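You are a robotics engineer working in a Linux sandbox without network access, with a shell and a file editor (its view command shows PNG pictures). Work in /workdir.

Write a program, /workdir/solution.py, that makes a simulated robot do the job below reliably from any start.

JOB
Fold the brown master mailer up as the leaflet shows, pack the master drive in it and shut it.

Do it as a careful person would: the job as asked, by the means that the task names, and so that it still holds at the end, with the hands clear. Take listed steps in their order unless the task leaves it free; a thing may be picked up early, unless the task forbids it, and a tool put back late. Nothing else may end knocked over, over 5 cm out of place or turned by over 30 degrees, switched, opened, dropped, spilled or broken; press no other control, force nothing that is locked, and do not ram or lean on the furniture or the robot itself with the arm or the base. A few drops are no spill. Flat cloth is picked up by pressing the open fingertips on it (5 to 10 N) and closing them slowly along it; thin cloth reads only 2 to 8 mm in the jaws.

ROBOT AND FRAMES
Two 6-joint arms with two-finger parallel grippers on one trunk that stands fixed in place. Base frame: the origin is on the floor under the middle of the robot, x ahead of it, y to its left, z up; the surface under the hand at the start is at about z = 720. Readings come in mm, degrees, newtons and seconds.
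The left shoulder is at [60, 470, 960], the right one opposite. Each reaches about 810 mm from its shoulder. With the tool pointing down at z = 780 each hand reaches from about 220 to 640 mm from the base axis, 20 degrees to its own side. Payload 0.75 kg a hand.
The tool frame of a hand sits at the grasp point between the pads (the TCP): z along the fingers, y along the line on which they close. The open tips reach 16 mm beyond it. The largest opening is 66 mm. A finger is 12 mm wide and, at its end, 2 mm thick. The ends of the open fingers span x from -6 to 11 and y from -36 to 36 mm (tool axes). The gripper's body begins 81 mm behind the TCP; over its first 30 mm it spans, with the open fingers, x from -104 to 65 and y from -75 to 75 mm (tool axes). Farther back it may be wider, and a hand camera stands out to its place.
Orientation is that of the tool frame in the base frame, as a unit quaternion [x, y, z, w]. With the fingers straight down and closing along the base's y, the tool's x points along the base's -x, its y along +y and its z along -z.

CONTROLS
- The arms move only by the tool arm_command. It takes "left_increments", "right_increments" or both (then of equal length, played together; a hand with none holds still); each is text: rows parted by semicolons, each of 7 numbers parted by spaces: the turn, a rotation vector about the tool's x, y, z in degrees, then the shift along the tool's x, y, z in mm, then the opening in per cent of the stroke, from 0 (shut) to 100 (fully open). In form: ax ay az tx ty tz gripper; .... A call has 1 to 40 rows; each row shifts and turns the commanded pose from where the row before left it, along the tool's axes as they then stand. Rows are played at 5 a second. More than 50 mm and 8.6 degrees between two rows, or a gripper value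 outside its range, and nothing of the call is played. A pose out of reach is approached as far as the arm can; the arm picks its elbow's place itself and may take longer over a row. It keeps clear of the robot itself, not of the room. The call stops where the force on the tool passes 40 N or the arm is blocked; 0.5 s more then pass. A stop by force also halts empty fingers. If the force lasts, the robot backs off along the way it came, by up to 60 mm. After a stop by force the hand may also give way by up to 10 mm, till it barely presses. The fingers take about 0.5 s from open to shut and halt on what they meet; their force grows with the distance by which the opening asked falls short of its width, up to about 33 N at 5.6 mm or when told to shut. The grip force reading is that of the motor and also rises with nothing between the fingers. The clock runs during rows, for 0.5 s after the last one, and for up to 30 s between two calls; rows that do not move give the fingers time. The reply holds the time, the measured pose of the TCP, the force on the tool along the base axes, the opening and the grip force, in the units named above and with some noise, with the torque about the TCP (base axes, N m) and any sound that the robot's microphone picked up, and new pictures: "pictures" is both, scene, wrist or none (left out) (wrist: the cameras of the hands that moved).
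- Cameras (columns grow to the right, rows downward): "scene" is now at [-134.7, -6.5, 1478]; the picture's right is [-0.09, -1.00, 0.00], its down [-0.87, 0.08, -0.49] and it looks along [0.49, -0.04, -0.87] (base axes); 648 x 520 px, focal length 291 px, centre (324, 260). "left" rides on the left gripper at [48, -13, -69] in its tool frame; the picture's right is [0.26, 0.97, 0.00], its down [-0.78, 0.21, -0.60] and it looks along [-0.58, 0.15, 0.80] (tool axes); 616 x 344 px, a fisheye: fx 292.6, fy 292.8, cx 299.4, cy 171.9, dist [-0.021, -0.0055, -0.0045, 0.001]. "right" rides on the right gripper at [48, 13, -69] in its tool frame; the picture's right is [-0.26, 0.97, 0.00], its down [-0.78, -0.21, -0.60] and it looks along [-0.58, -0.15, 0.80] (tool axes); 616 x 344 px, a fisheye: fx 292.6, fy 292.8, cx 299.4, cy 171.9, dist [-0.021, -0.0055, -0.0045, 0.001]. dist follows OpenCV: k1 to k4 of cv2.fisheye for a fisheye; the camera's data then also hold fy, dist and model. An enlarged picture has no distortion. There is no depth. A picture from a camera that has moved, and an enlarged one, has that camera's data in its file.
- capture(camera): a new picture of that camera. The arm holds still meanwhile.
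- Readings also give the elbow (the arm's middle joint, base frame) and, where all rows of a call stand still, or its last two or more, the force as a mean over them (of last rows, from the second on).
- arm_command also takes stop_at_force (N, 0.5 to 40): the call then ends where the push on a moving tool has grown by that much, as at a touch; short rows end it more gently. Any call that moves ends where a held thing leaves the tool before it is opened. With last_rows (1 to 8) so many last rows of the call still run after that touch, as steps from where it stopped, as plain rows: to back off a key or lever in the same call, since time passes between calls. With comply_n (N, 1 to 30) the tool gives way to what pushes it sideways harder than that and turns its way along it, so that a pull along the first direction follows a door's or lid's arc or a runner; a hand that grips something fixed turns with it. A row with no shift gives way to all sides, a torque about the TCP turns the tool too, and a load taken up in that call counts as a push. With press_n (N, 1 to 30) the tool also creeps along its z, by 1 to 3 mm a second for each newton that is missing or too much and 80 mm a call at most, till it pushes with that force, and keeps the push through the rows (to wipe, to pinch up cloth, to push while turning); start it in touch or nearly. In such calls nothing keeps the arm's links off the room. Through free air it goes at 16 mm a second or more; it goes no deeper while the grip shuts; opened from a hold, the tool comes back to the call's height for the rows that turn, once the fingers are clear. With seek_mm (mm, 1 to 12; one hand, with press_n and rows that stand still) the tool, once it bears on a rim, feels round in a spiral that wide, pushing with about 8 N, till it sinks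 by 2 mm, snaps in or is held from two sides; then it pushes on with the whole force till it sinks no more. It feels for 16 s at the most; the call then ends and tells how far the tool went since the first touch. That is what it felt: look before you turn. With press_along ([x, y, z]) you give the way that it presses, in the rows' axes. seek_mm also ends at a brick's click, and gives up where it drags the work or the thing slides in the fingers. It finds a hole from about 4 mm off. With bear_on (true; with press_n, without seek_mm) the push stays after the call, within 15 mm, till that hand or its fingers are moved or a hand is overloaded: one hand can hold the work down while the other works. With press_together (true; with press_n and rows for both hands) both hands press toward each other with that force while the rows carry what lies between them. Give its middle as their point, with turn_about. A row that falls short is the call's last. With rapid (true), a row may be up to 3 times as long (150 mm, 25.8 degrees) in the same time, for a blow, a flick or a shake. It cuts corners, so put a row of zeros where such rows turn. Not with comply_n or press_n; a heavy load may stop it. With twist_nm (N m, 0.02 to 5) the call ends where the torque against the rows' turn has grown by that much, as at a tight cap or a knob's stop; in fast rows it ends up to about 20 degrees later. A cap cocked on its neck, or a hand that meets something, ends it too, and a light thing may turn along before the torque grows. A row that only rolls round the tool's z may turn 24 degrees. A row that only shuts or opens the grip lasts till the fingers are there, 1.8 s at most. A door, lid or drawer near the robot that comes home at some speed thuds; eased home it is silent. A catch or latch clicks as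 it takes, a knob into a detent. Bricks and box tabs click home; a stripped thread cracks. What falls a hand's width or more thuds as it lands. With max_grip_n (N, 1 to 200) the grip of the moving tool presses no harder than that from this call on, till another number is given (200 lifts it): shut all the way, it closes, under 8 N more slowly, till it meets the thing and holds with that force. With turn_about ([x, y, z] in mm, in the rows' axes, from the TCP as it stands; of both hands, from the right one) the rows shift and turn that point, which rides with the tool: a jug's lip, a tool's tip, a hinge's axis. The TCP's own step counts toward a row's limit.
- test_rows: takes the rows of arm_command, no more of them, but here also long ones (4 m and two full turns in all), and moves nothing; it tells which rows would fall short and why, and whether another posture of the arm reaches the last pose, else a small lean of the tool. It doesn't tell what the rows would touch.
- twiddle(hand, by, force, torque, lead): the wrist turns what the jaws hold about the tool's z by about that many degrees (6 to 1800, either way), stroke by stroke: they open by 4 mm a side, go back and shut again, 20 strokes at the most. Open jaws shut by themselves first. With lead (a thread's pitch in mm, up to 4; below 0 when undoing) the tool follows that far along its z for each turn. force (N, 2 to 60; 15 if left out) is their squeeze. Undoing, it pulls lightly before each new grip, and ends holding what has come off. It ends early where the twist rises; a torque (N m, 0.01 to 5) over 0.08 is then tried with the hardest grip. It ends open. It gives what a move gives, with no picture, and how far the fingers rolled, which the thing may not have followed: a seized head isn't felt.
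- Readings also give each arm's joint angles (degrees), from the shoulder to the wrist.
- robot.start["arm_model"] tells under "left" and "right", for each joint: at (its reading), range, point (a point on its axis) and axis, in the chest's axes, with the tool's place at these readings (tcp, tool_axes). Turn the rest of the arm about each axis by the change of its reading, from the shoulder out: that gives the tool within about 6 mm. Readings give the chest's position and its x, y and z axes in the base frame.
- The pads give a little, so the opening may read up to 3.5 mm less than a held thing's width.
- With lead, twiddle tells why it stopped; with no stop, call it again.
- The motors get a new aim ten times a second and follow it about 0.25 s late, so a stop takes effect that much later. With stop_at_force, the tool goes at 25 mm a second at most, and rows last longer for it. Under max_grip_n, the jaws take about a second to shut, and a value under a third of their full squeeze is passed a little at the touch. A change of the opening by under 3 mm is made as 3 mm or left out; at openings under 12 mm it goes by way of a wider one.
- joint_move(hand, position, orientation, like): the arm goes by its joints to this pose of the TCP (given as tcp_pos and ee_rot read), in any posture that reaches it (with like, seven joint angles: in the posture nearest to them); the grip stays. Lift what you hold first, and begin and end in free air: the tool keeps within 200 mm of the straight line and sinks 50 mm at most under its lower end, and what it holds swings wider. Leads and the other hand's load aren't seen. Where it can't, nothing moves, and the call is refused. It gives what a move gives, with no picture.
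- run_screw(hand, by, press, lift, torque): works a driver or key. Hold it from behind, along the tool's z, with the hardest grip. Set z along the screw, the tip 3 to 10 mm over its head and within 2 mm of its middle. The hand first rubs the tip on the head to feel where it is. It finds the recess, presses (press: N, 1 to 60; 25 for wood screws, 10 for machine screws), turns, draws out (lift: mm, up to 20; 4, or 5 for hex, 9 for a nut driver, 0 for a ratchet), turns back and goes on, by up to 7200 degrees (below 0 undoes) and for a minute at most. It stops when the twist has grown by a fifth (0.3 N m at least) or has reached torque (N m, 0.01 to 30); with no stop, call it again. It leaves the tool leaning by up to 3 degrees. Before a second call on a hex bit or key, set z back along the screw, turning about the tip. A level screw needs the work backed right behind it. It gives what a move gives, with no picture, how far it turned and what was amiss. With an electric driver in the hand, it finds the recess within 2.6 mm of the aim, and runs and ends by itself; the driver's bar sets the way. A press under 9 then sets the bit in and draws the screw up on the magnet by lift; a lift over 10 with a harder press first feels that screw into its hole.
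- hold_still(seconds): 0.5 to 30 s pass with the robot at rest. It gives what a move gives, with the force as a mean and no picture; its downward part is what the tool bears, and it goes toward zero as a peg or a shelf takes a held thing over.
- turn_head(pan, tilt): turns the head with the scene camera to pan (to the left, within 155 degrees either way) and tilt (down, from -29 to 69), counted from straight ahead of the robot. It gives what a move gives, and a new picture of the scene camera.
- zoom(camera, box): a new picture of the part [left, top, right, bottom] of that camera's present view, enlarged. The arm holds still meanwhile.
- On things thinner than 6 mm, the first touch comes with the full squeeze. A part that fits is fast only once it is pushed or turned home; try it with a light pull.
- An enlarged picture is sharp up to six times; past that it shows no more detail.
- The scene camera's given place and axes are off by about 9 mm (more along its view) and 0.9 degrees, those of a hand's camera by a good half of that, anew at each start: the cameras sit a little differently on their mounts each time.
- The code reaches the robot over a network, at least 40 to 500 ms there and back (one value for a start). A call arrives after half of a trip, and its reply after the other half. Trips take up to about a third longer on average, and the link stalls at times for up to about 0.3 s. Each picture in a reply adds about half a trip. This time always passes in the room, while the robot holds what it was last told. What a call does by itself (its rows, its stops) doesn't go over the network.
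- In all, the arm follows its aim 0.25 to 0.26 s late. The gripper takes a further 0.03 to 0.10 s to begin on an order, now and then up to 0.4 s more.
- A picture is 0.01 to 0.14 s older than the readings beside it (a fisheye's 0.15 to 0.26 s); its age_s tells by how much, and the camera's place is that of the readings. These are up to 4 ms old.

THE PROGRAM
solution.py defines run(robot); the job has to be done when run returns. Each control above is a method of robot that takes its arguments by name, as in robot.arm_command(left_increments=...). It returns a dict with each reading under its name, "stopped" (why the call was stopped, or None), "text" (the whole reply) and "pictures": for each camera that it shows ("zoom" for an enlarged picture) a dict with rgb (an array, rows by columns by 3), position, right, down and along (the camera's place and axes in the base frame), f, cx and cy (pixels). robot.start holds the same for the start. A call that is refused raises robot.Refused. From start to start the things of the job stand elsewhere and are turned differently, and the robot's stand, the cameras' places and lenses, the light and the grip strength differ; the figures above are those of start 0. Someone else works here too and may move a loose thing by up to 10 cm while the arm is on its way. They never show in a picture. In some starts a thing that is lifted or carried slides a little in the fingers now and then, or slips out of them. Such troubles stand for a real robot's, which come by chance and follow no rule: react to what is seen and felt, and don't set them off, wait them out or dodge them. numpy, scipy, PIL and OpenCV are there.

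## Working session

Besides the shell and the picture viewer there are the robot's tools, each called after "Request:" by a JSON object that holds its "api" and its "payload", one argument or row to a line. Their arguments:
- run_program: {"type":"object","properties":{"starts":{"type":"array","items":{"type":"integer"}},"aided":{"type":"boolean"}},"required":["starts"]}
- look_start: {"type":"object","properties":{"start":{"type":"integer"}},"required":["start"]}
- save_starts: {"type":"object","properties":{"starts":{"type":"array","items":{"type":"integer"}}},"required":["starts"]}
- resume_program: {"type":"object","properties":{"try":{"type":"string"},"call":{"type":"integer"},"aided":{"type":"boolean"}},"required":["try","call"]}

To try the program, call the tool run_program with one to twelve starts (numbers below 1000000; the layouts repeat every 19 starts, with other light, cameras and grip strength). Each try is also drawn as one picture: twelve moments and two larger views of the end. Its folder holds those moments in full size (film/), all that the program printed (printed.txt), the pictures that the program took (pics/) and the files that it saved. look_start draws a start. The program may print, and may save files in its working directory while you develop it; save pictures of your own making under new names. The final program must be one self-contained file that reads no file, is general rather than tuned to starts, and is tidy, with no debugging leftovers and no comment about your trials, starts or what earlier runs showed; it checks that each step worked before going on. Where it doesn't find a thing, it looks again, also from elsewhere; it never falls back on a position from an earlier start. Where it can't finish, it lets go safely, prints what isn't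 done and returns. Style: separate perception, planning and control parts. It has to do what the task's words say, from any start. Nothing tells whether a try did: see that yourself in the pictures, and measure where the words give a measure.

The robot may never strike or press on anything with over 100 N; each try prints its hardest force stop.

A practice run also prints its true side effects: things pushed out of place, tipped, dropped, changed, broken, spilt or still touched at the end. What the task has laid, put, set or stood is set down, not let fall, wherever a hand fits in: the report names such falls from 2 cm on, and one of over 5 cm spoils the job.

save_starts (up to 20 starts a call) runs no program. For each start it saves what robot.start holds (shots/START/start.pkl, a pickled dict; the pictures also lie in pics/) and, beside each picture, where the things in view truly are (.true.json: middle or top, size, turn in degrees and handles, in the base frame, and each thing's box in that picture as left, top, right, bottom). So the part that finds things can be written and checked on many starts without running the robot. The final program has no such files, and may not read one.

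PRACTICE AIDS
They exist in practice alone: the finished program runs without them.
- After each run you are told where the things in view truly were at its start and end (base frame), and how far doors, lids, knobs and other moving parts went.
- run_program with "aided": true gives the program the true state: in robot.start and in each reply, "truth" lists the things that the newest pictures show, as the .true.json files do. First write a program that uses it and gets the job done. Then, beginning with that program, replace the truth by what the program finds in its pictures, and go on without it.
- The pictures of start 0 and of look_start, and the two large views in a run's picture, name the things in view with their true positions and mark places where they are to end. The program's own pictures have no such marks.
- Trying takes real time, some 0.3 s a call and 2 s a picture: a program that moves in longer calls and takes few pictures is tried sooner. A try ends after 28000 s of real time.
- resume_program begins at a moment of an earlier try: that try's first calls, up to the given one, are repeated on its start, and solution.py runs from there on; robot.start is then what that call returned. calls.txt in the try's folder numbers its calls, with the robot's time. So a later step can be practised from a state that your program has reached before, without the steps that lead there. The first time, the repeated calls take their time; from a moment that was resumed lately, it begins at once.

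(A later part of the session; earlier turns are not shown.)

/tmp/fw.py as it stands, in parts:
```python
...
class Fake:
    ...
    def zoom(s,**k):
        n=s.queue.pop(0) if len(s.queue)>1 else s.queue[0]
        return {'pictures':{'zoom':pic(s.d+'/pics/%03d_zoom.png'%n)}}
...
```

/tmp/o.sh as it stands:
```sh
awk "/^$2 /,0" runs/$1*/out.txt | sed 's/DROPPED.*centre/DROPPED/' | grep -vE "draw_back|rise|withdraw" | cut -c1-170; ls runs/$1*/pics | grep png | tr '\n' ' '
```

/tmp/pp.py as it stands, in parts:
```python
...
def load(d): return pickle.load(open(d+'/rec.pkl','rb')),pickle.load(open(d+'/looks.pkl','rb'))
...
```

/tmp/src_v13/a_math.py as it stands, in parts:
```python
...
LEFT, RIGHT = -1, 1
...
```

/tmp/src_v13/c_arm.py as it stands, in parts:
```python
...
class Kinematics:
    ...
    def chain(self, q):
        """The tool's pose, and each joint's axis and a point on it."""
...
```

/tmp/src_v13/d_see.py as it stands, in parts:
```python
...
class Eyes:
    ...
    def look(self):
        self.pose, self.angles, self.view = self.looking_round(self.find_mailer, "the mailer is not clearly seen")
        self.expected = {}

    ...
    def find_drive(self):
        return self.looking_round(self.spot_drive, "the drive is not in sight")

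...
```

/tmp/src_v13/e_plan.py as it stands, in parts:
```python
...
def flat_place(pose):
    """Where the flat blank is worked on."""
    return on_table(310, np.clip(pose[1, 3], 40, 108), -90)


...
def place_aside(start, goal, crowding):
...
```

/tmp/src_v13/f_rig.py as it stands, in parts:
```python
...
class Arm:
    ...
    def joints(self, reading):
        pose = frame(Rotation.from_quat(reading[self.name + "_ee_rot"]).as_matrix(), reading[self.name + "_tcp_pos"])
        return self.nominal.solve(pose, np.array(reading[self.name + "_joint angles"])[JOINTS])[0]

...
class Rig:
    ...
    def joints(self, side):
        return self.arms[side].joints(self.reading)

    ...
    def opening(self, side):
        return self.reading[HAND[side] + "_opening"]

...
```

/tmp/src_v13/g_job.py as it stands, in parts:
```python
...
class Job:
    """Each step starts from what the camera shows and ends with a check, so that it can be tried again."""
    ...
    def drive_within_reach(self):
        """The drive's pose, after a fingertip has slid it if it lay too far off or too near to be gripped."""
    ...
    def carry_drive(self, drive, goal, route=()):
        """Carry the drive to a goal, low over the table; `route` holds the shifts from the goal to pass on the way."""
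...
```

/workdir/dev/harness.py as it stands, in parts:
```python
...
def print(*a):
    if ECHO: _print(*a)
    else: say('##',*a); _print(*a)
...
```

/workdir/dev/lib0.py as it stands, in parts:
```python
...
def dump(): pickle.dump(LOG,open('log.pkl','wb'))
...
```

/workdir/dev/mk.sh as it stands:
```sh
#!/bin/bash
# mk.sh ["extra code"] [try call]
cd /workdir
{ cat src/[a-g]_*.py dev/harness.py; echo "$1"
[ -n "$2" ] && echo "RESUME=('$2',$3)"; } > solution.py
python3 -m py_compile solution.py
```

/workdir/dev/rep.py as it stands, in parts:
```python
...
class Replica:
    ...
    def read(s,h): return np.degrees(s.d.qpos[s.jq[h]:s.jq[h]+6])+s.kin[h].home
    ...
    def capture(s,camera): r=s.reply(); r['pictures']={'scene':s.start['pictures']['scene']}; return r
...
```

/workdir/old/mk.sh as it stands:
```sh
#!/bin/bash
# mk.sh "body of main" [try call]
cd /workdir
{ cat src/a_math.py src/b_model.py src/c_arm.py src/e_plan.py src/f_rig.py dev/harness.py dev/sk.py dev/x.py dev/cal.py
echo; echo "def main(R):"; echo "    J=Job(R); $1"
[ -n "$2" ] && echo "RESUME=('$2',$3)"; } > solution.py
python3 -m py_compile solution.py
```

View /tmp/m.png

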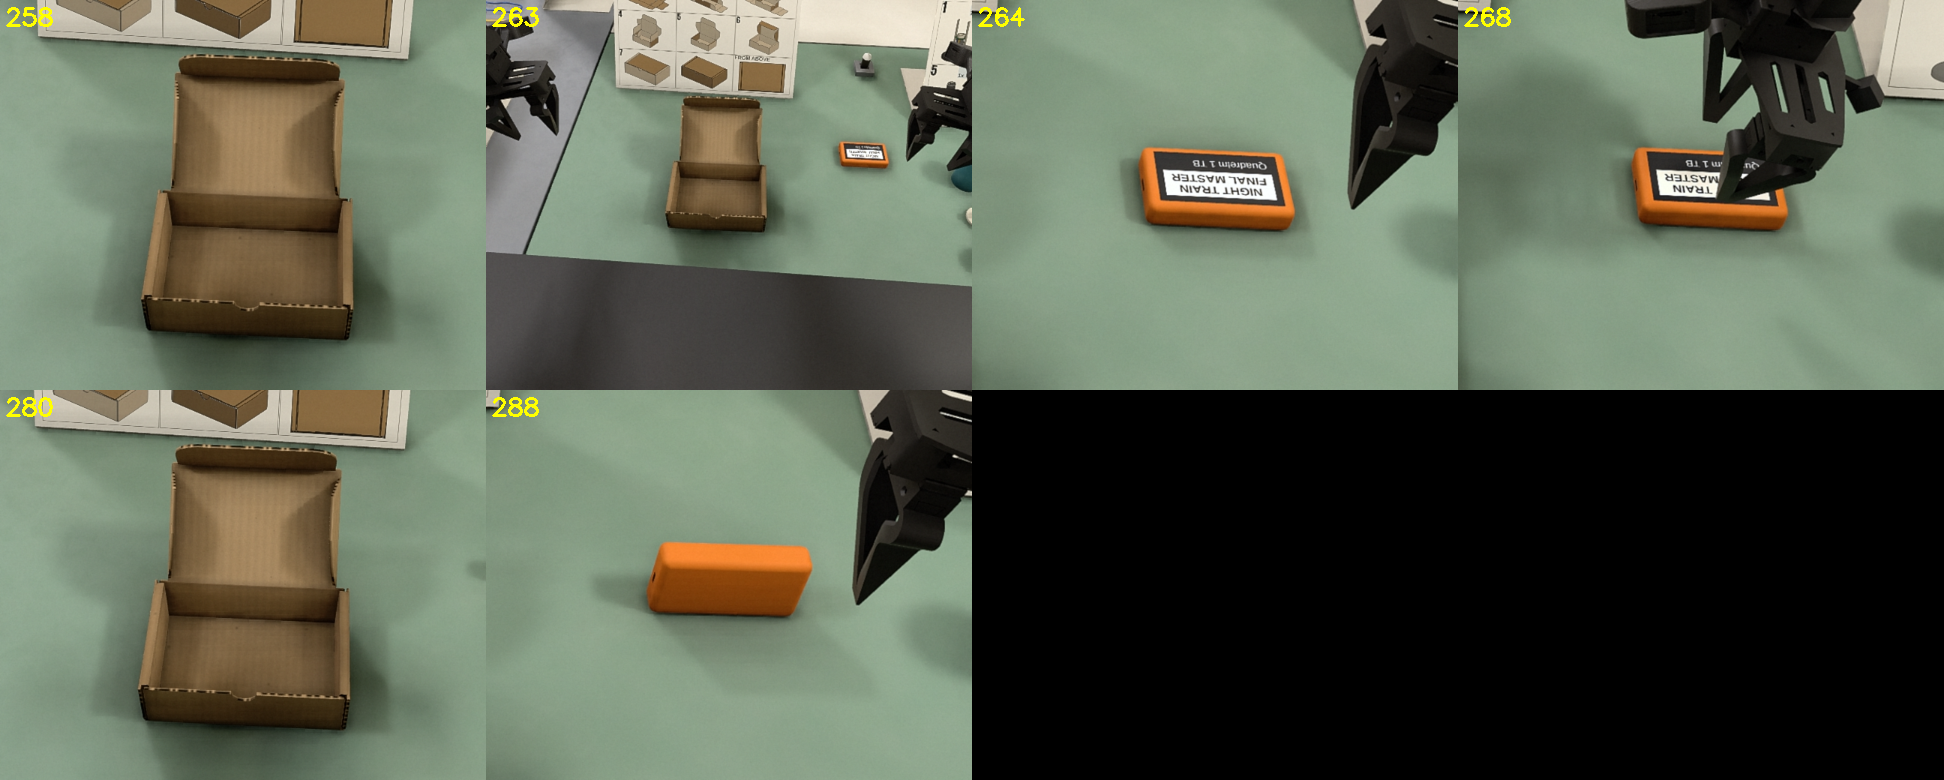

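```bash
cd /workdir; dev/mk.sh "LAST=12; FINE=True"
```

```text
(no output)
```

Request:
{"api": "run_program", "payload": {
  "starts": [5002],
  "aided": true
}}

```text
start 5002: the program ran to its end; ended at 610 s after 234 calls; force stops 0; side effects: none; picture: runs/080_start5002/film.png
truly, at the start (base frame, mm): brown master mailer middle [351.0, -3.0, 721.0], turned -66.0 degrees; master drive middle [392.0, -247.0, 730.0], turned 13.0 degrees; brown master mailer inside top [355.0, -2.0, 723.0], turned -66.0 degrees; brown master mailer left outer wall middle [305.0, 102.0, 721.0], turned to -0.0 degrees (shut 90.0, open 0.0); brown master mailer left back ear middle [382.0, 130.0, 721.0], turned to 0.0 degrees (shut 90.0, open 0.0); microphone sleeve middle [450.0, -445.0, 768.0], turned -90.0 degrees; brown master mailer left wall top middle [293.0, 129.0, 721.0], turned to 0.0 degrees (shut 90.0, open 0.0); brown master mailer back wall middle [427.0, 30.0, 721.0], turned to -0.0 degrees (shut 90.0, open 0.0); brown master mailer left inner wall middle [281.0, 156.0, 721.0], turned to 0.0 degrees (shut 90.0, open 0.0); brown master mailer left front ear middle [232.0, 64.0, 721.0], turned to -0.0 degrees (shut 90.0, open 0.0); brown master mailer front wall middle [276.0, -37.0, 721.0], turned to 0.0 degrees (shut 90.0, open 0.0); brown master mailer left lid wing middle [464.0, 151.0, 721.0], turned to 0.0 degrees (shut 90.0, open 0.0); microphone capsule middle [360.0, -445.0, 745.0], turned -90.0 degrees; microphone grille middle [270.0, -445.0, 753.0], turned -90.0 degrees; brown master mailer lid middle [502.0, 63.0, 721.0], turned to -0.0 degrees (shut 90.0, open 0.0); brown master mailer right outer wall middle [398.0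, -109.0, 721.0], turned to -0.0 degrees (shut 90.0, open 0.0)
truly, at the end (base frame, mm): brown master mailer middle [366.0, 52.0, 721.0], turned -86.0 degrees; master drive middle [370.0, 50.0, 733.0], turned 94.0 degrees; brown master mailer inside top [370.0, 52.0, 723.0], turned -86.0 degrees; brown master mailer left lid wing middle [444.0, 131.0, 828.0], turned to 100.1 degrees (shut 90.0, open 0.0); brown master mailer left wall top middle [361.0, 137.0, 775.0], turned to 79.5 degrees (shut 90.0, open 0.0); microphone grille middle [270.0, -445.0, 753.0], turned -90.0 degrees; brown master mailer left outer wall middle [360.0, 140.0, 748.0], turned to 89.6 degrees (shut 90.0, open 0.0); brown master mailer left front ear middle [329.0, 135.0, 747.0], turned to 89.5 degrees (shut 90.0, open 0.0); brown master mailer left inner wall middle [361.0, 133.0, 750.0], turned to 99.6 degrees (shut 90.0, open 0.0); microphone capsule middle [360.0, -445.0, 745.0], turned -90.0 degrees; brown master mailer left back ear middle [393.0, 139.0, 747.0], turned to 89.5 degrees (shut 90.0, open 0.0); microphone sleeve middle [450.0, -445.0, 768.0], turned -90.0 degrees; brown master mailer right wall top middle [372.0, -33.0, 775.0], turned to 80.8 degrees (shut 90.0, open 0.0); brown master mailer right lid wing middle [454.0, -16.0, 828.0], turned to 99.9 degrees (shut 90.0, open 0.0); brown master mailer right front ear middle [340.0, -35.0, 747.0], turned to 89.5 degrees (shut 90.0, open 0.0); brown master mailer right outer wall middle [372.0, -37.0, 748.0], turned to 89.5 degrees (shut 90.0, open 0.0)
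truly, parts that move: brown master mailer left outer wall turns from 90 (shut) to 0 (open) degrees: -0 at the start, -0.1 to 90.5 on the way, 89.6 at the end; brown master mailer left back ear turns from 90 (shut) to 0 (open) degrees: 0 at the start, -33.7 to 163.8 on the way, 89.5 at the end; brown master mailer left wall top turns from 90 (shut) to 0 (open) degrees: 0 at the start, 0 to 99.4 on the way, 79.5 at the end; brown master mailer back wall turns from 90 (shut) to 0 (open) degrees: -0 at the start, -0.1 to 92.4 on the way, 89.1 at the end; brown master mailer left inner wall turns from 90 (shut) to 0 (open) degrees: 0 at the start, 0 to 101 on the way, 99.6 at the end; brown master mailer left front ear turns from 90 (shut) to 0 (open) degrees: -0 at the start, -24.4 to 156.5 on the way, 89.5 at the end; brown master mailer front wall turns from 90 (shut) to 0 (open) degrees: 0 at the start, -0.1 to 146.9 on the way, 90.3 at the end; brown master mailer left lid wing turns from 90 (shut) to 0 (open) degrees: 0 at the start, -34.9 to 172 on the way, 100.1 at the end
The mailer is folded, packed and shut.
```

```bash
cd /workdir; sed -n 1,45p runs/080*/out.txt | cut -c1-200; echo ...; sh /tmp/o.sh 080 210
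```

```text
1 1 join (352 -3 -66) 
2 2 join 
3 5 withdraw (351 -3 -66) |l -312.5 91.5 240.5 e 0.3 -0.4 0.5 F -1.3 -2.2 -1.2 o66 |r 218.5 -140.6 240.2 e 0.2 0.4 0.2 F 0.1 -3.8 -1.3 o66 
4 7 turn 
7 15 get_bearings |l -161.2 36.7 100.3 e 1.1 -0.1 0.3 F 2.3 1.2 -0.5 o66 |r 75.4 -66.4 100.9 e -0.4 1.2 0.9 F -0.8 1.7 -1.1 o66 
9 18 get_bearings |l -97.3 139.6 54.7 e -1.7 0.8 -0.3 F 3.1 1.8 -0.9 o66 |r 107.6 51.4 55.2 e 1.8 1.2 0.2 F -1.7 4.4 -0.6 o66 
11 22 get_bearings |l -149.2 64.0 99.8 e 1.0 -0.3 -0.2 F -3.7 -1.2 1.7 o66 |r 89.1 -40.0 99.2 e 1.2 0.2 -0.8 F 1.7 -3.0 1.7 o66 
13 28 get_bearings |l -160.3 35.9 91.1 e 1.9 -0.9 1.1 F 1.6 1.5 -0.3 o66 |r 75.3 -68.8 88.1 e -0.5 -1.2 -1.9 F 0.6 -0.5 -1.2 o66 
15 31 get_bearings |l -162.1 36.4 99.6 e 0.2 -0.5 -0.4 F -2.0 -1.2 2.3 o66 |r 75.3 -67.8 98.4 e -0.6 -0.2 -1.6 F 0.7 -3.3 1.9 o66 
17 36 get_bearings |l -97.1 139.5 98.6 e -1.5 0.7 -1.4 F 2.6 1.2 -1.8 o66 |r 105.0 51.4 100.5 e -0.8 1.2 0.5 F -0.8 3.2 -1.2 o66 
19 38 get_bearings |l -84.9 166.6 80.0 e -1.4 0.4 -0.0 F 1.3 2.5 -1.2 o66 |r 118.3 77.9 80.5 e 0.4 0.1 0.5 F -0.4 3.6 -1.8 o66 
21 41 get_bearings |l -92.6 170.8 69.5 e 0.1 0.5 -0.5 F -0.3 0.3 1.6 o66 |r 127.0 75.3 69.0 e -0.0 1.6 -1.0 F -0.4 3.6 -0.7 o66 
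23 46 withdraw |l -313.2 90.7 239.6 e -0.3 -1.2 -0.4 F -2.4 -2.1 -0.3 o66 |r 218.5 -140.8 238.9 e 0.2 0.2 -1.1 F 0.9 -3.2 0.7 o66 
   cal 15 [ -0.3  -0.2  -0.2   0.2   0.   -2.6   1.   -0.    0.1  -2.4  -0.7   5.3  -6.4 -12.4  -0.   -2.7] [] 1.9s
   cal 15 [ -0.3  -0.2  -0.2   0.3   0.   -2.6   1.1  -0.1   0.1  -2.5  -0.7   5.2  -5.8 -12.3   0.   -3.4] [] 1.8s
   see 24 sh 0.92 d(-0.8 3.4 -0.2) 
   drive 392.0 -242.8 13 ([392.0, -247.0, 730.0], 13.0, 0)
   see 28 sh 0.92 d(-0.7 3.4 -0.2) 
   drive 392.0 -242.8 13 ([392.0, -247.0, 730.0], 13.0, 0)
   drive 392.0 -242.8 13 ([392.0, -247.0, 730.0], 13.0, 0)
33 58 carry_drive |r 234.5 -58.0 119.8 e -1.1 1.0 0.2 F 0.1 3.0 0.7 o66 
34 59 carry_drive |r 236.7 -59.7 54.5 e 1.1 -0.7 -0.2 F -0.4 -0.1 -1.0 o66 
   drive 392.4 -242.7 13 ([392.0, -247.0, 730.0], 13.0, 0)
36 62 grip_drive |r 237.2 -60.0 10.2 e 1.6 -0.9 0.5 F -0.4 1.7 -1.5 o66 
37 64 grip_drive |r 237.5 -58.4 10.1 e 1.9 0.7 0.4 F 0.0 0.8 -4.1 o51 
38 67 carry |r 275.8 32.5 25.5 e 2.6 -0.9 -1.2 F 0.0 4.8 -0.1 o51 
39 70 set_down |r 276.3 34.7 10.0 e 3.0 1.3 0.4 F -1.1 4.7 -7.8 o51 
40 73 set_down |r 275.0 34.5 114.1 e 1.8 1.0 -0.6 F -0.7 -1.1 3.3 o50 
41 77 withdraw |r 217.7 -141.4 239.5 e -0.6 -0.4 -0.5 F 0.0 -2.6 0.0 o65 
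   drive 493.6 -239.1 90 ([494.0, -243.0, 730.0], -89.0, 0)
   see 44 sh 0.92 d(-0.7 3.4 -0.2) 
45 82 feel_card |l -121.0 3.4 74.9 e -0.3 -0.5 1.4 F 2.0 0.4 -1.3 o0 |r 119.4 0.8 71.4 e 0.1 -2.1 -2.1 F -1.0 4.2 -1.1 o0 
   see 46 sh 0.89 d(-0.5 3.6 -0.3) 
47 84 feel_card |l -121.7 3.5 19.8 e -1.2 -0.8 1.3 F 2.1 0.7 -2.3 o0 |r 119.1 0.8 17.3 e -0.4 -2.2 -1.2 F -1.2 3.3 -1.0 o0 
48 86 feel_card (353 -4 -66) |l -121.4 4.2 5.3 e -0.0 -0.2 1.8 F 8.1 2.0 -20.0 o0 |r 117.9 2.1 3.7 e -0.6 1.0 0.2 F -2.3 3.5 -15.0 o0 
49 89 drag_along (313 34 -85) |l -125.7 6.2 5.1 e 0.5 -1.7 -0.2 F -2.8 0.8 -7.1 o0 |r 117.5 -8.1 3.9 e 4.6 4.7 0.1 F -0.7 -5.9 -6.8 o0 
50 92 drag_along (312 35 -85) |l -125.2 6.8 9.0 e -0.1 -1.1 -1.3 F -1.4 -2.0 3.0 o0 |r 116.3 -10.9 7.1 e 2.2 0.2 -1.6 F 3.0 -1.9 3.6 o0 
51 93 drag_along |l -125.0 7.6 74.6 e 0.0 -0.4 -0.7 F -0.8 0.3 2.4 o0 |r 115.5 -9.9 72.4 e 1.3 1.2 -1.4 F 0.1 0.2 2.1 o0 
   see 52 sh 0.89 d(-1.9 4.1 -0.3) 
53 95 feel_card |l -120.3 4.2 73.8 e 1.6 -0.6 0.3 F 1.1 0.6 -2.0 o0 |r 120.4 4.5 73.0 e 2.3 1.2 -0.5 F -2.1 2.0 -0.7 o0 
   see 54 sh 0.90 d(-1.6 4.1 -0.3) 
55 98 feel_card |l -120.7 2.6 18.6 e 0.8 -2.2 0.1 F 1.2 2.0 -1.5 o0 |r 120.7 4.3 17.9 e 2.3 0.9 -0.6 F -1.7 0.9 -1.7 o0 
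56 100 feel_card (313 33 -85) |l -121.2 2.2 4.9 e 1.9 -1.7 1.4 F 8.7 7.3 -25.7 o0 |r 117.5 5.1 3.4 e 0.6 2.6 -0.1 F -4.2 2.5 -14.6 o0 
57 103 drag_along (307 36 -89) |l -121.6 2.4 5.2 e 2.6 -3.1 0.4 F -0.9 2.2 -5.5 o0 |r 118.7 2.2 3.8 e 2.9 2.3 0.4 F 0.2 -5.3 -5.5 o0 
58 105 drag_along |l -124.0 5.1 8.3 e -0.3 0.0 -1.5 F -2.1 -1.5 3.1 o0 |r 117.6 -0.2 6.6 e 1.3 -1.7 -1.8 F 1.7 -2.0 2.7 o0 
...
210 562 tuck |r 148.7 71.4 220.6 e 0.4 -2.4 0.6 F 2.8 -4.0 0.7 o40 
   see 211 sh 1.00 d(-1.4 1.1 -0.3) lid -48/-44 tuck 72/68
212 564 join 
213 567 let_go (364 52 -87) |l -140.4 -41.2 121.7 e 1.6 -1.7 0.8 F -3.2 -0.8 1.6 o36 
   see 215 sh 0.98 d(-0.7 1.1 -0.2) lid -47/-44
   drive None ([494.0, -243.0, 730.0], -89.0, 0)
   drive 491.5 -237.9 -90 ([494.0, -243.0, 730.0], -89.0, 0)
   drive 491.5 -237.9 -90 ([494.0, -243.0, 730.0], -89.0, 0)
222 584 carry_drive |r 296.8 115.6 116.1 e 0.7 3.3 0.1 F -1.4 2.8 -1.0 o64 
223 586 carry_drive |r 298.1 111.6 49.9 e 2.0 -0.7 -1.1 F 1.2 -0.4 -1.1 o64 
   drive 491.7 -238.4 -90 ([494.0, -243.0, 730.0], -89.0, 0)
225 588 grip_drive |r 297.4 111.6 5.2 e 1.4 -0.7 -0.8 F -1.6 3.4 -1.2 o64 
226 590 grip_drive |r 297.4 112.9 5.3 e 1.4 0.6 -0.7 F -1.3 3.3 -2.5 o49 
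227 593 carry |r 155.4 -6.0 23.2 e -1.8 -1.8 0.2 F -1.5 2.5 1.2 o49 
   see 228 sh 0.99 d(-0.3 1.4 -0.1) 
229 598 carry |r 3.5 -2.9 17.4 e 4.3 -5.1 -8.6 F -3.9 3.9 -0.7 o49 
230 600 set_down |r -1.0 1.8 7.9 e -0.3 -0.6 -1.1 F -3.6 4.5 -5.7 o49 
231 603 set_down (366 52 -86) |r -1.6 1.3 114.5 e -0.6 1.2 0.5 F 2.3 -1.1 2.8 o50 
   see 233 sh 0.99 d(-0.5 1.2 -0.4) lid -47/-43
   drive 370.2 50.9 -86 ([370.0, 50.0, 733.0], -86.0, 0)
## The mailer is folded, packed and shut.
000_left.png 000_right.png 000_scene.png 005_scene.png 006_zoom.png 007_zoom.png 010_zoom.png 012_zoom.png 015_zoom.png 018_zoom.png 020_zoom.png 023_zoom.png 025_zoom.png 027_zoom.png 030_zoom.png 031_zoom.png 032_zoom.png 034_zoom.png 035_zoom.png 036_zoom.png 037_zoom.png 038_zoom.png 039_zoom.png 043_zoom.png 053_zoom.png 054_zoom.png 055_zoom.png 058_zoom.png 065_zoom.png 068_zoom.png 075_zoom.png 078_zoom.png 083_zoom.png 085_zoom.png 089_zoom.png 097_zoom.png 103_zoom.png 110_zoom.png 112_zoom.png 122_zoom.png 133_zoom.png 135_zoom.png 139_zoom.png 147_zoom.png 150_zoom.png 152_zoom.png 157_zoom.png 161_zoom.png 165_zoom.png 167_zoom.png 172_zoom.png 176_zoom.png 181_zoom.png 194_zoom.png 198_zoom.png 200_zoom.png 210_zoom.png 216_zoom.png 223_zoom.png 226_zoom.png 228_zoom.png 231_zoom.png 237_zoom.png 246_zoom.png 254_zoom.png 258_zoom.png 259_zoom.png 260_zoom.png 261_zoom.png 262_zoom.png 263_zoom.png 264_zoom.png 267_zoom.png 272_zoom.png 277_zoom.png 278_zoom.png 
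```

```bash
cd /workdir; cat > solution.py <<'E'
def show(tag, r):
    d = [x for x in r.get('truth', []) if x['name'] == 'master drive']
    print(tag, r['right_tcp_pos'], r['right_ee_rot'], r['right_wrist_force'], r['right_opening'],
          [(x['centre'], x['yaw'], x['tilt']) for x in d])
def run(robot):
    show('start', robot.start)
    show('scene', robot.zoom(camera='scene', box=[380, 200, 480, 280]))
    show('wrist', robot.capture(camera='right'))
E
python3 - <<'E'
import json
for n in (264,268,288): print(n, open('runs/079_start5002/pics/%d_zoom.json'%n).read().replace('\n','').replace('  ','')[:400])
E
```

```text
264 {"position": [-119.0, 6.3, 1496.7], "right": [0.0713, -0.9975, 0.0], "down": [-0.7307, -0.0522, -0.6807], "along": [0.679, 0.0485, -0.7325], "f": 1930.9, "cx": -239.9, "cy": 100.2, "age_s": 0.048}
268 {"position": [-119.0, 6.3, 1496.7], "right": [0.0713, -0.9975, 0.0], "down": [-0.7307, -0.0522, -0.6807], "along": [0.679, 0.0485, -0.7325], "f": 1930.9, "cx": -230.5, "cy": 100.2, "age_s": 0.044}
288 {"position": [-119.0, 6.3, 1496.7], "right": [0.0713, -0.9975, 0.0], "down": [-0.7307, -0.0522, -0.6807], "along": [0.679, 0.0485, -0.7325], "f": 1954.5, "cx": -259.4, "cy": 107.8, "age_s": 0.038}
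```

Request:
{"api": "resume_program", "payload": {
  "try": "079_start5002",
  "call": 225,
  "aided": true
}}

```text
start 5002: the program crashed; ended at 590 s after 1 calls; force stops 0; side effects: master drive is still touched; picture: runs/081_start5002/film.png
truly, at the start (base frame, mm): brown master mailer middle [351.0, -3.0, 721.0], turned -66.0 degrees; master drive middle [392.0, -247.0, 730.0], turned 13.0 degrees; brown master mailer inside top [355.0, -2.0, 723.0], turned -66.0 degrees; brown master mailer left outer wall middle [305.0, 102.0, 721.0], turned to -0.0 degrees (shut 90.0, open 0.0); brown master mailer left back ear middle [382.0, 130.0, 721.0], turned to 0.0 degrees (shut 90.0, open 0.0); microphone sleeve middle [450.0, -445.0, 768.0], turned -90.0 degrees; brown master mailer left wall top middle [293.0, 129.0, 721.0], turned to 0.0 degrees (shut 90.0, open 0.0); brown master mailer back wall middle [427.0, 30.0, 721.0], turned to -0.0 degrees (shut 90.0, open 0.0); brown master mailer left inner wall middle [281.0, 156.0, 721.0], turned to 0.0 degrees (shut 90.0, open 0.0); brown master mailer left front ear middle [232.0, 64.0, 721.0], turned to -0.0 degrees (shut 90.0, open 0.0); brown master mailer front wall middle [276.0, -37.0, 721.0], turned to 0.0 degrees (shut 90.0, open 0.0); brown master mailer left lid wing middle [464.0, 151.0, 721.0], turned to 0.0 degrees (shut 90.0, open 0.0); microphone capsule middle [360.0, -445.0, 745.0], turned -90.0 degrees; microphone grille middle [270.0, -445.0, 753.0], turned -90.0 degrees; brown master mailer lid middle [502.0, 63.0, 721.0], turned to -0.0 degrees (shut 90.0, open 0.0); brown master mailer right outer wall middle [398.0, -109.0, 721.0], turned to -0.0 degrees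 (shut 90.0, open 0.0)
truly, at the end (base frame, mm): brown master mailer middle [359.0, 50.0, 721.0], turned -89.0 degrees; master drive middle [512.0, -242.0, 749.0], turned 83.0 degrees; brown master mailer inside top [363.0, 50.0, 723.0], turned -89.0 degrees; microphone sleeve middle [450.0, -445.0, 768.0], turned -90.0 degrees; brown master mailer right back ear middle [393.0, -34.0, 747.0], turned to 89.5 degrees (shut 90.0, open 0.0); brown master mailer right lid wing middle [444.0, -22.0, 828.0], turned to 100.4 degrees (shut 90.0, open 0.0); brown master mailer right outer wall middle [361.0, -38.0, 748.0], turned to 89.5 degrees (shut 90.0, open 0.0); microphone capsule middle [360.0, -445.0, 745.0], turned -90.0 degrees; brown master mailer right wall top middle [361.0, -35.0, 775.0], turned to 80.7 degrees (shut 90.0, open 0.0); brown master mailer right inner wall middle [361.0, -31.0, 750.0], turned to 98.5 degrees (shut 90.0, open 0.0); brown master mailer right front ear middle [329.0, -36.0, 747.0], turned to 89.5 degrees (shut 90.0, open 0.0); blackened valve middle [770.0, -280.0, 752.0], turned -90.0 degrees; spare valve holder middle [770.0, -280.0, 728.0], turned -90.0 degrees; brown master mailer left lid wing middle [441.0, 126.0, 828.0], turned to 99.4 degrees (shut 90.0, open 0.0); brown master mailer left wall top middle [357.0, 135.0, 775.0], turned to 79.8 degrees (shut 90.0, open 0.0); brown master mailer left outer wall middle [357.0, 139.0, 748.0], turned to 89.5 degrees (shut 90.0, open 0.0)
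truly, parts that move: brown master mailer left outer wall turns from 90 (shut) to 0 (open) degrees: -0 at the start, -0.1 to 90.5 on the way, 89.5 at the end; brown master mailer left back ear turns from 90 (shut) to 0 (open) degrees: 0 at the start, -33.8 to 160.8 on the way, 89.5 at the end; brown master mailer left wall top turns from 90 (shut) to 0 (open) degrees: 0 at the start, 0 to 99.6 on the way, 79.8 at the end; brown master mailer back wall turns from 90 (shut) to 0 (open) degrees: -0 at the start, -0.1 to 92.4 on the way, 89.1 at the end; brown master mailer left inner wall turns from 90 (shut) to 0 (open) degrees: 0 at the start, 0 to 103.8 on the way, 99.3 at the end; brown master mailer left front ear turns from 90 (shut) to 0 (open) degrees: -0 at the start, -21.3 to 159.6 on the way, 89.5 at the end; brown master mailer front wall turns from 90 (shut) to 0 (open) degrees: 0 at the start, -0.1 to 145.8 on the way, 90.1 at the end; brown master mailer left lid wing turns from 90 (shut) to 0 (open) degrees: 0 at the start, -33.5 to 172 on the way, 99.4 at the end
start [502.5, -241.3, 752.7] [0.72, -0.682, -0.076, -0.099] [4.0, 0.0, 8.2] 65.5 [([508.0, -243.0, 746.0], 91.0, 44)]
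Traceback (most recent call last):
  File "solution.py", line 7, in run
    show('scene', robot.zoom(camera='scene', box=[380, 200, 480, 280]))
    ~~~~^^^^^^^^^^^^^^^^^^^^^^^^^^^^^^^^^^^^^^^^^^^^^^^^^^^^^^^^^^^^^^^
  File "solution.py", line 3, in show
    print(tag, r['right_tcp_pos'], r['right_ee_rot'], r['right_wrist_force'], r['right_opening'],
               ~^^^^^^^^^^^^^^^^^
KeyError: 'right_tcp_pos'
```

```bash
cd /workdir; ls runs/081_start5002/pics runs/081_start5002/film | tail -30
```

```text
runs/081_start5002/film:
00_0s.png
01_28s.png
02_57s.png
03_81s.png
04_112s.png
05_145s.png
06_196s.png
07_250s.png
08_322s.png
09_401s.png
10_499s.png
11_590s.png

runs/081_start5002/pics:
271_zoom.json
271_zoom.png
```

View /workdir/runs/081_start5002/film.png

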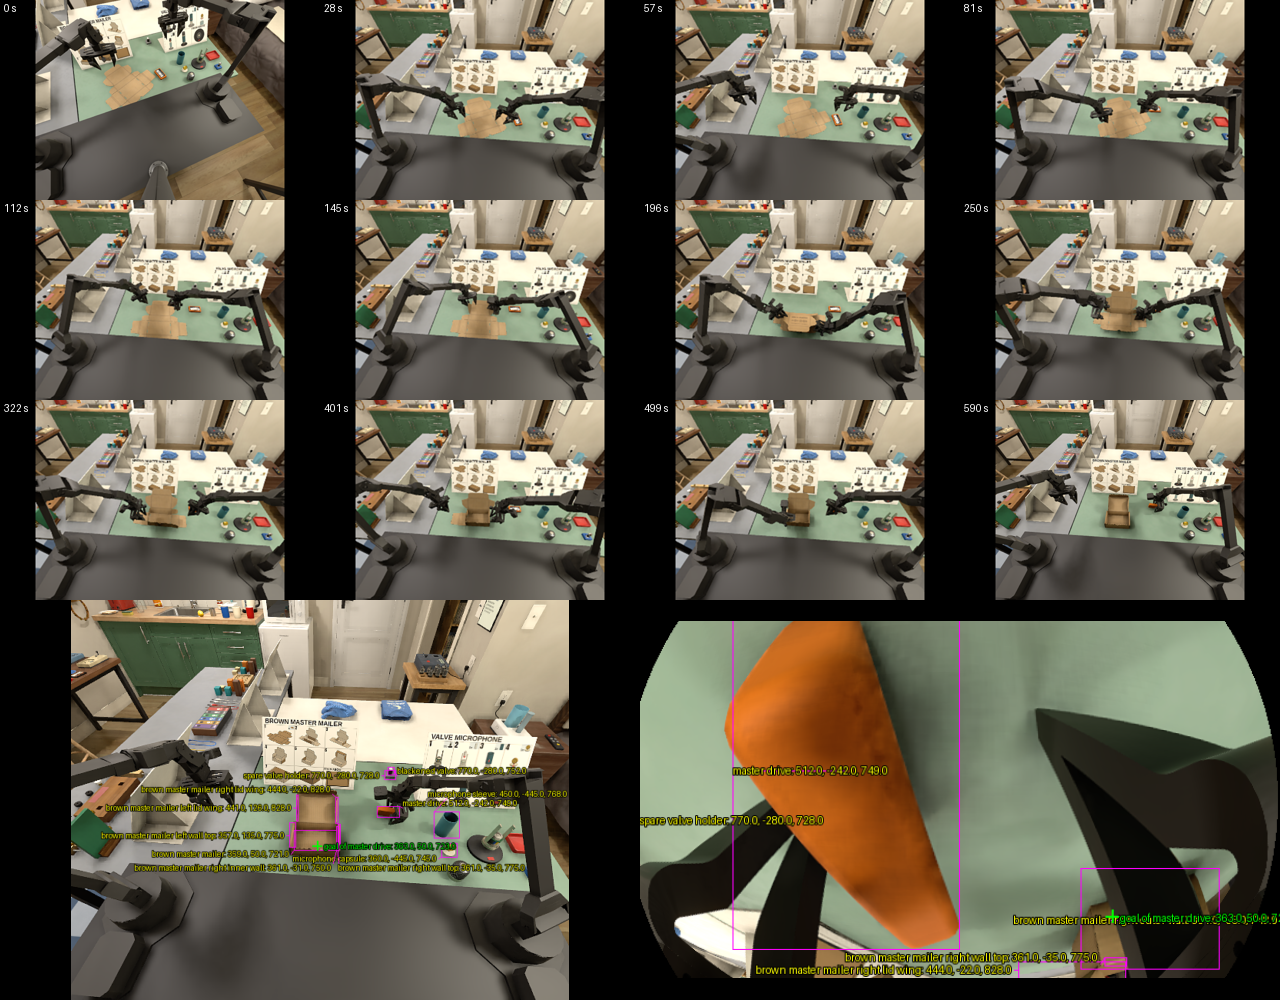

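```bash
cd /workdir; cp /tmp/final_v5.py solution.py; cat > /tmp/gs.py <<'E'
import pickle,glob,re,numpy as np
from scipy.spatial.transform import Rotation as R
def td(r):
    for x in r.get('truth',[]):
        if x['name']=='master drive': return x
seen=set()
for d in sorted(glob.glob('runs/0[4-8]*')):
    try: txt=open(d+'/out.txt').read()
    except: continue
    ids=[int(l.split()[0]) for l in txt.split('\n') if re.match(r'\d+ \d+ grip_drive',l)]
    if not ids: continue
    try: L=pickle.load(open(d+'/rec.pkl','rb'))
    except: continue
    groups=[]
    for i in ids:
        if groups and i==groups[-1][-1]+1: groups[-1].append(i)
        else: groups.append([i])
    for g in groups:
        a,b=td(L[g[0]-1][2]),td(L[g[-1]][2])
        key=(d.split('start')[1],g[0])
        if key in seen: continue
        seen.add(key)
        r0,r1=L[g[0]][2],L[g[-1]][2]
        y=R.from_quat(r1['right_ee_rot']).as_matrix()[:,1]
        s='%s call %d n%d open %.0f'%(d[5:],g[0],len(g),r0['right_opening'])
        if a and b:
            mv=(np.array(b['centre'])-a['centre'])@y-(np.array(r1['right_tcp_pos'])-r0['right_tcp_pos'])@y
            s+=' at %s off %.1f dyaw %.0f'%(a['centre'][:2],mv,b['yaw']-a['yaw'])
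        print(s)
E
python3 /tmp/gs.py
```

```text
043_start76 call 36 n2 open 66 at [388.0, -261.0] off 3.0 dyaw 0
043_start76 call 226 n2 open 64 at [495.0, -190.0] off 1.8 dyaw 0
043_start79 call 36 n2 open 66 at [293.0, -152.0] off -0.4 dyaw -1
043_start79 call 228 n2 open 64 at [493.0, -124.0] off 0.8 dyaw 0
043_start80 call 36 n2 open 66 at [366.0, -249.0] off -0.2 dyaw 1
043_start80 call 221 n2 open 64 at [486.0, -210.0] off -2.6 dyaw 0
043_start81 call 36 n2 open 66 at [391.0, -248.0] off 3.0 dyaw 0
043_start81 call 222 n2 open 66 at [495.0, -240.0] off -0.6 dyaw 0
043_start82 call 36 n2 open 66 at [467.0, -90.0] off -1.1 dyaw 0
043_start82 call 213 n2 open 64 at [489.0, -132.0] off -2.1 dyaw 0
043_start87 call 36 n2 open 66 at [261.0, -158.0] off -1.9 dyaw 0
043_start89 call 36 n2 open 66 at [510.0, -91.0] off 0.2 dyaw 0
043_start89 call 211 n2 open 65 at [498.0, -121.0] off -1.8 dyaw 0
043_start92 call 36 n2 open 66 at [294.0, -136.0] off 0.0 dyaw 0
043_start92 call 227 n2 open 65 at [494.0, -122.0] off 2.2 dyaw 0
045_start102 call 36 n2 open 66 at [491.0, -219.0] off -3.0 dyaw 1
045_start102 call 246 n2 open 65 at [494.0, -179.0] off -1.5 dyaw 0
045_start106 call 52 n2 open 66 at [348.0, -173.0] off -0.6 dyaw 0
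045_start106 call 232 n2 open 65 at [495.0, -124.0] off -1.4 dyaw 0
045_start107 call 202 n2 open 65 at [510.0, -174.0] off -1.0 dyaw 0
045_start110 call 36 n2 open 66 at [440.0, 25.0] off -0.9 dyaw -1
045_start113 call 36 n2 open 66 at [331.0, -109.0] off 1.3 dyaw 0
045_start113 call 263 n2 open 64 at [491.0, -114.0] off 1.7 dyaw 1
045_start87 call 255 n2 open 64 at [401.0, -141.0] off -1.7 dyaw 0
045_start88 call 200 n2 open 65 at [510.0, -174.0] off -1.8 dyaw 0
047_start101 call 36 n2 open 66 at [467.0, -90.0] off -1.8 dyaw 0
047_start101 call 212 n2 open 66 at [490.0, -132.0] off 0.4 dyaw 0
047_start110 call 220 n2 open 64 at [497.0, -121.0] off -0.5 dyaw 1
047_start113 call 223 n2 open 64 at [492.0, -116.0] off 0.5 dyaw 0
047_start117 call 36 n2 open 66 at [293.0, -152.0] off -2.4 dyaw 0
047_start117 call 228 n2 open 64 at [492.0, -122.0] off 2.3 dyaw -1
047_start118 call 36 n2 open 66 at [366.0, -249.0] off -3.6 dyaw 0
047_start118 call 222 n2 open 64 at [486.0, -212.0] off -1.1 dyaw 0
047_start123 call 36 n2 open 66 at [472.0, -147.0] off 3.0 dyaw 0
047_start123 call 237 n2 open 66 at [495.0, -169.0] off 1.5 dyaw 1
047_start131 call 36 n2 open 66 at [384.0, -76.0] off -1.3 dyaw 0
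047_start131 call 220 n2 open 64 at [486.0, -122.0] off -0.9 dyaw 0
047_start87 call 214 n2 open 64 at [494.0, -125.0] off -2.8 dyaw -1
050_start101 call 46 n2 open 66 at [502.0, -91.0] off -1.3 dyaw 0
051_start140 call 36 n2 open 66 at [491.0, -219.0] off -1.8 dyaw 0
051_start140 call 272 n2 open 64 at [493.0, -180.0] off 1.0 dyaw 0
051_start148 call 36 n2 open 66 at [440.0, 25.0] off -1.0 dyaw 0
051_start148 call 272 n2 open 64 at [498.0, -117.0] off -0.9 dyaw -1
051_start149 call 36 n2 open 66 at [294.0, -136.0] off 1.0 dyaw 0
052_start143 call 37 n2 open 66 at [319.0, -111.0] off 2.5 dyaw 0
052_start143 call 304 n2 open 66 at [495.0, -123.0] off 2.1 dyaw 0
052_start149 call 304 n2 open 64 at [496.0, -121.0] off 0.0 dyaw 0
052_start154 call 36 n2 open 66 at [305.0, -241.0] off 3.4 dyaw 0
052_start154 call 304 n2 open 64 at [497.0, -128.0] off 2.4 dyaw 0
054_start158 call 36 n2 open 66 at [467.0, -90.0] off -1.9 dyaw 0
054_start158 call 238 n2 open 65 at [489.0, -131.0] off -5.1 dyaw 0
054_start158 call 265 n2 open 66 at [495.0, -132.0] off -3.8 dyaw 0
054_start162 call 37 n2 open 66 at [319.0, -111.0] off 1.1 dyaw 0
054_start162 call 58 n2 open 66 at [319.0, -111.0] off 0.5 dyaw 0
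054_start162 call 79 n2 open 66 at [320.0, -111.0] off 2.8 dyaw 1
054_start162 call 100 n2 open 66 at [320.0, -111.0] off 0.5 dyaw 0
054_start164 call 210 n2 open 66 at [510.0, -174.0] off -2.7 dyaw 0
054_start164 call 248 n2 open 66 at [468.0, -61.0] off -1.7 dyaw 0
054_start167 call 36 n2 open 66 at [440.0, 25.0] off -2.5 dyaw 0
054_start167 call 55 n2 open 66 at [442.0, 25.0] off -0.8 dyaw 0
054_start167 call 74 n2 open 66 at [443.0, 26.0] off -2.6 dyaw 0
054_start167 call 93 n2 open 66 at [445.0, 25.0] off -2.5 dyaw 0
054_start171 call 36 n2 open 66 at [388.0, -261.0] off -2.6 dyaw 0
054_start171 call 232 n2 open 66 at [494.0, -189.0] off 1.7 dyaw 0
054_start171 call 270 n2 open 66 at [386.0, -109.0] off 1.3 dyaw 0
055_start162 call 250 n2 open 66 at [498.0, -120.0] off -1.1 dyaw -1
055_start162 call 305 n2 open 66 at [512.0, -99.0] off -0.9 dyaw 0
055_start167 call 229 n2 open 66 at [497.0, -118.0] off 1.8 dyaw 0
055_start167 call 266 n2 open 66 at [508.0, -22.0] off -2.9 dyaw -1
056_start181 call 37 n2 open 66 at [319.0, -111.0] off 2.2 dyaw 0
056_start181 call 247 n2 open 66 at [497.0, -121.0] off -0.9 dyaw 0
056_start181 call 302 n2 open 66 at [516.0, -97.0] off -2.6 dyaw 1
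056_start183 call 209 n2 open 66 at [510.0, -174.0] off -2.5 dyaw 0
056_start183 call 246 n2 open 66 at [466.0, -61.0] off -0.3 dyaw 0
056_start186 call 36 n2 open 66 at [440.0, 25.0] off -1.8 dyaw 0
056_start186 call 229 n2 open 66 at [497.0, -117.0] off 0.8 dyaw 0
056_start186 call 266 n2 open 66 at [507.0, -20.0] off 0.6 dyaw 0
056_start190 call 36 n2 open 66 at [388.0, -261.0] off 2.3 dyaw 0
056_start190 call 229 n2 open 66 at [496.0, -189.0] off 0.7 dyaw 0
056_start190 call 266 n2 open 66 at [386.0, -107.0] off 1.1 dyaw 0
059_start3012 call 37 n2 open 66 at [319.0, -111.0] off 1.9 dyaw 0
059_start3012 call 223 n2 open 65 at [495.0, -122.0] off -0.7 dyaw 0
059_start3016 call 36 n2 open 66 at [305.0, -287.0] off -2.7 dyaw 0
059_start3016 call 216 n2 open 64 at [492.0, -190.0] off -1.1 dyaw 0
059_start3019 call 36 n2 open 66 at [384.0, -76.0] off 0.0 dyaw 0
059_start3019 call 222 n2 open 66 at [487.0, -119.0] off -1.8 dyaw 1
072_start3019 call 246 n2 open 66 at [342.0, -14.0] off 0.6 dyaw 0
073_start3019 call 250 n2 open 66 at [336.0, -140.0] off 3.8 dyaw 0
074_start3019 call 262 n4 open 66 at [340.0, -1.0] off -1.8 dyaw 3
076_start3019 call 245 n2 open 66 at [343.0, -84.0] off 3.6 dyaw 0
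077_start3019 call 260 n2 open 66 at [343.0, -95.0] off 2.7 dyaw 0
080_start5002 call 36 n2 open 66 at [392.0, -247.0] off 2.3 dyaw 0
080_start5002 call 225 n2 open 64 at [494.0, -243.0] off 3.2 dyaw -1
```

```bash
cd /workdir; cat > /tmp/wc.py <<'E'
_gd=Job.grip_drive
def _g(s,pick,*a):
    r=s.rig.robot.zoom(camera='right',box=[100,0,500,224])
    tool=s.rig.arms[RIGHT].model.chain(s.rig.joints(RIGHT))[0]; nom=s.rig.arms[RIGHT].nominal.chain(s.rig.joints(RIGHT))[0]
    pickle.dump(dict(pic=r['pictures']['zoom'],tool=tool,nom=nom,drive=DR[-1],pal=vars(s.eyes.palette),opening=s.rig.opening(RIGHT),call=len(s.rig.robot._log)-1),open('wrist%d.pkl'%len(s.rig.robot._log),'wb'))
    _gd(s,pick,*a)
Job.grip_drive=_g
DR=[]
_cd=Job.carry_drive
def _c(s,drive,*a):
    DR.append(drive); _cd(s,drive,*a)
Job.carry_drive=_c
def _lay(s):
    rig, eyes = s.rig, s.eyes
    s.look(); goal = flat_place(eyes.pose)
    s.carry_drive(s.drive_within_reach(), place_aside(eyes.pose, goal, eyes.crowding))
    d=eyes.find_drive(); s.carry_drive(d,d)
Job.lay_out=_lay
LAST=2
E
dev/mk.sh "$(cat /tmp/wc.py)"
```

```text
(no output)
```

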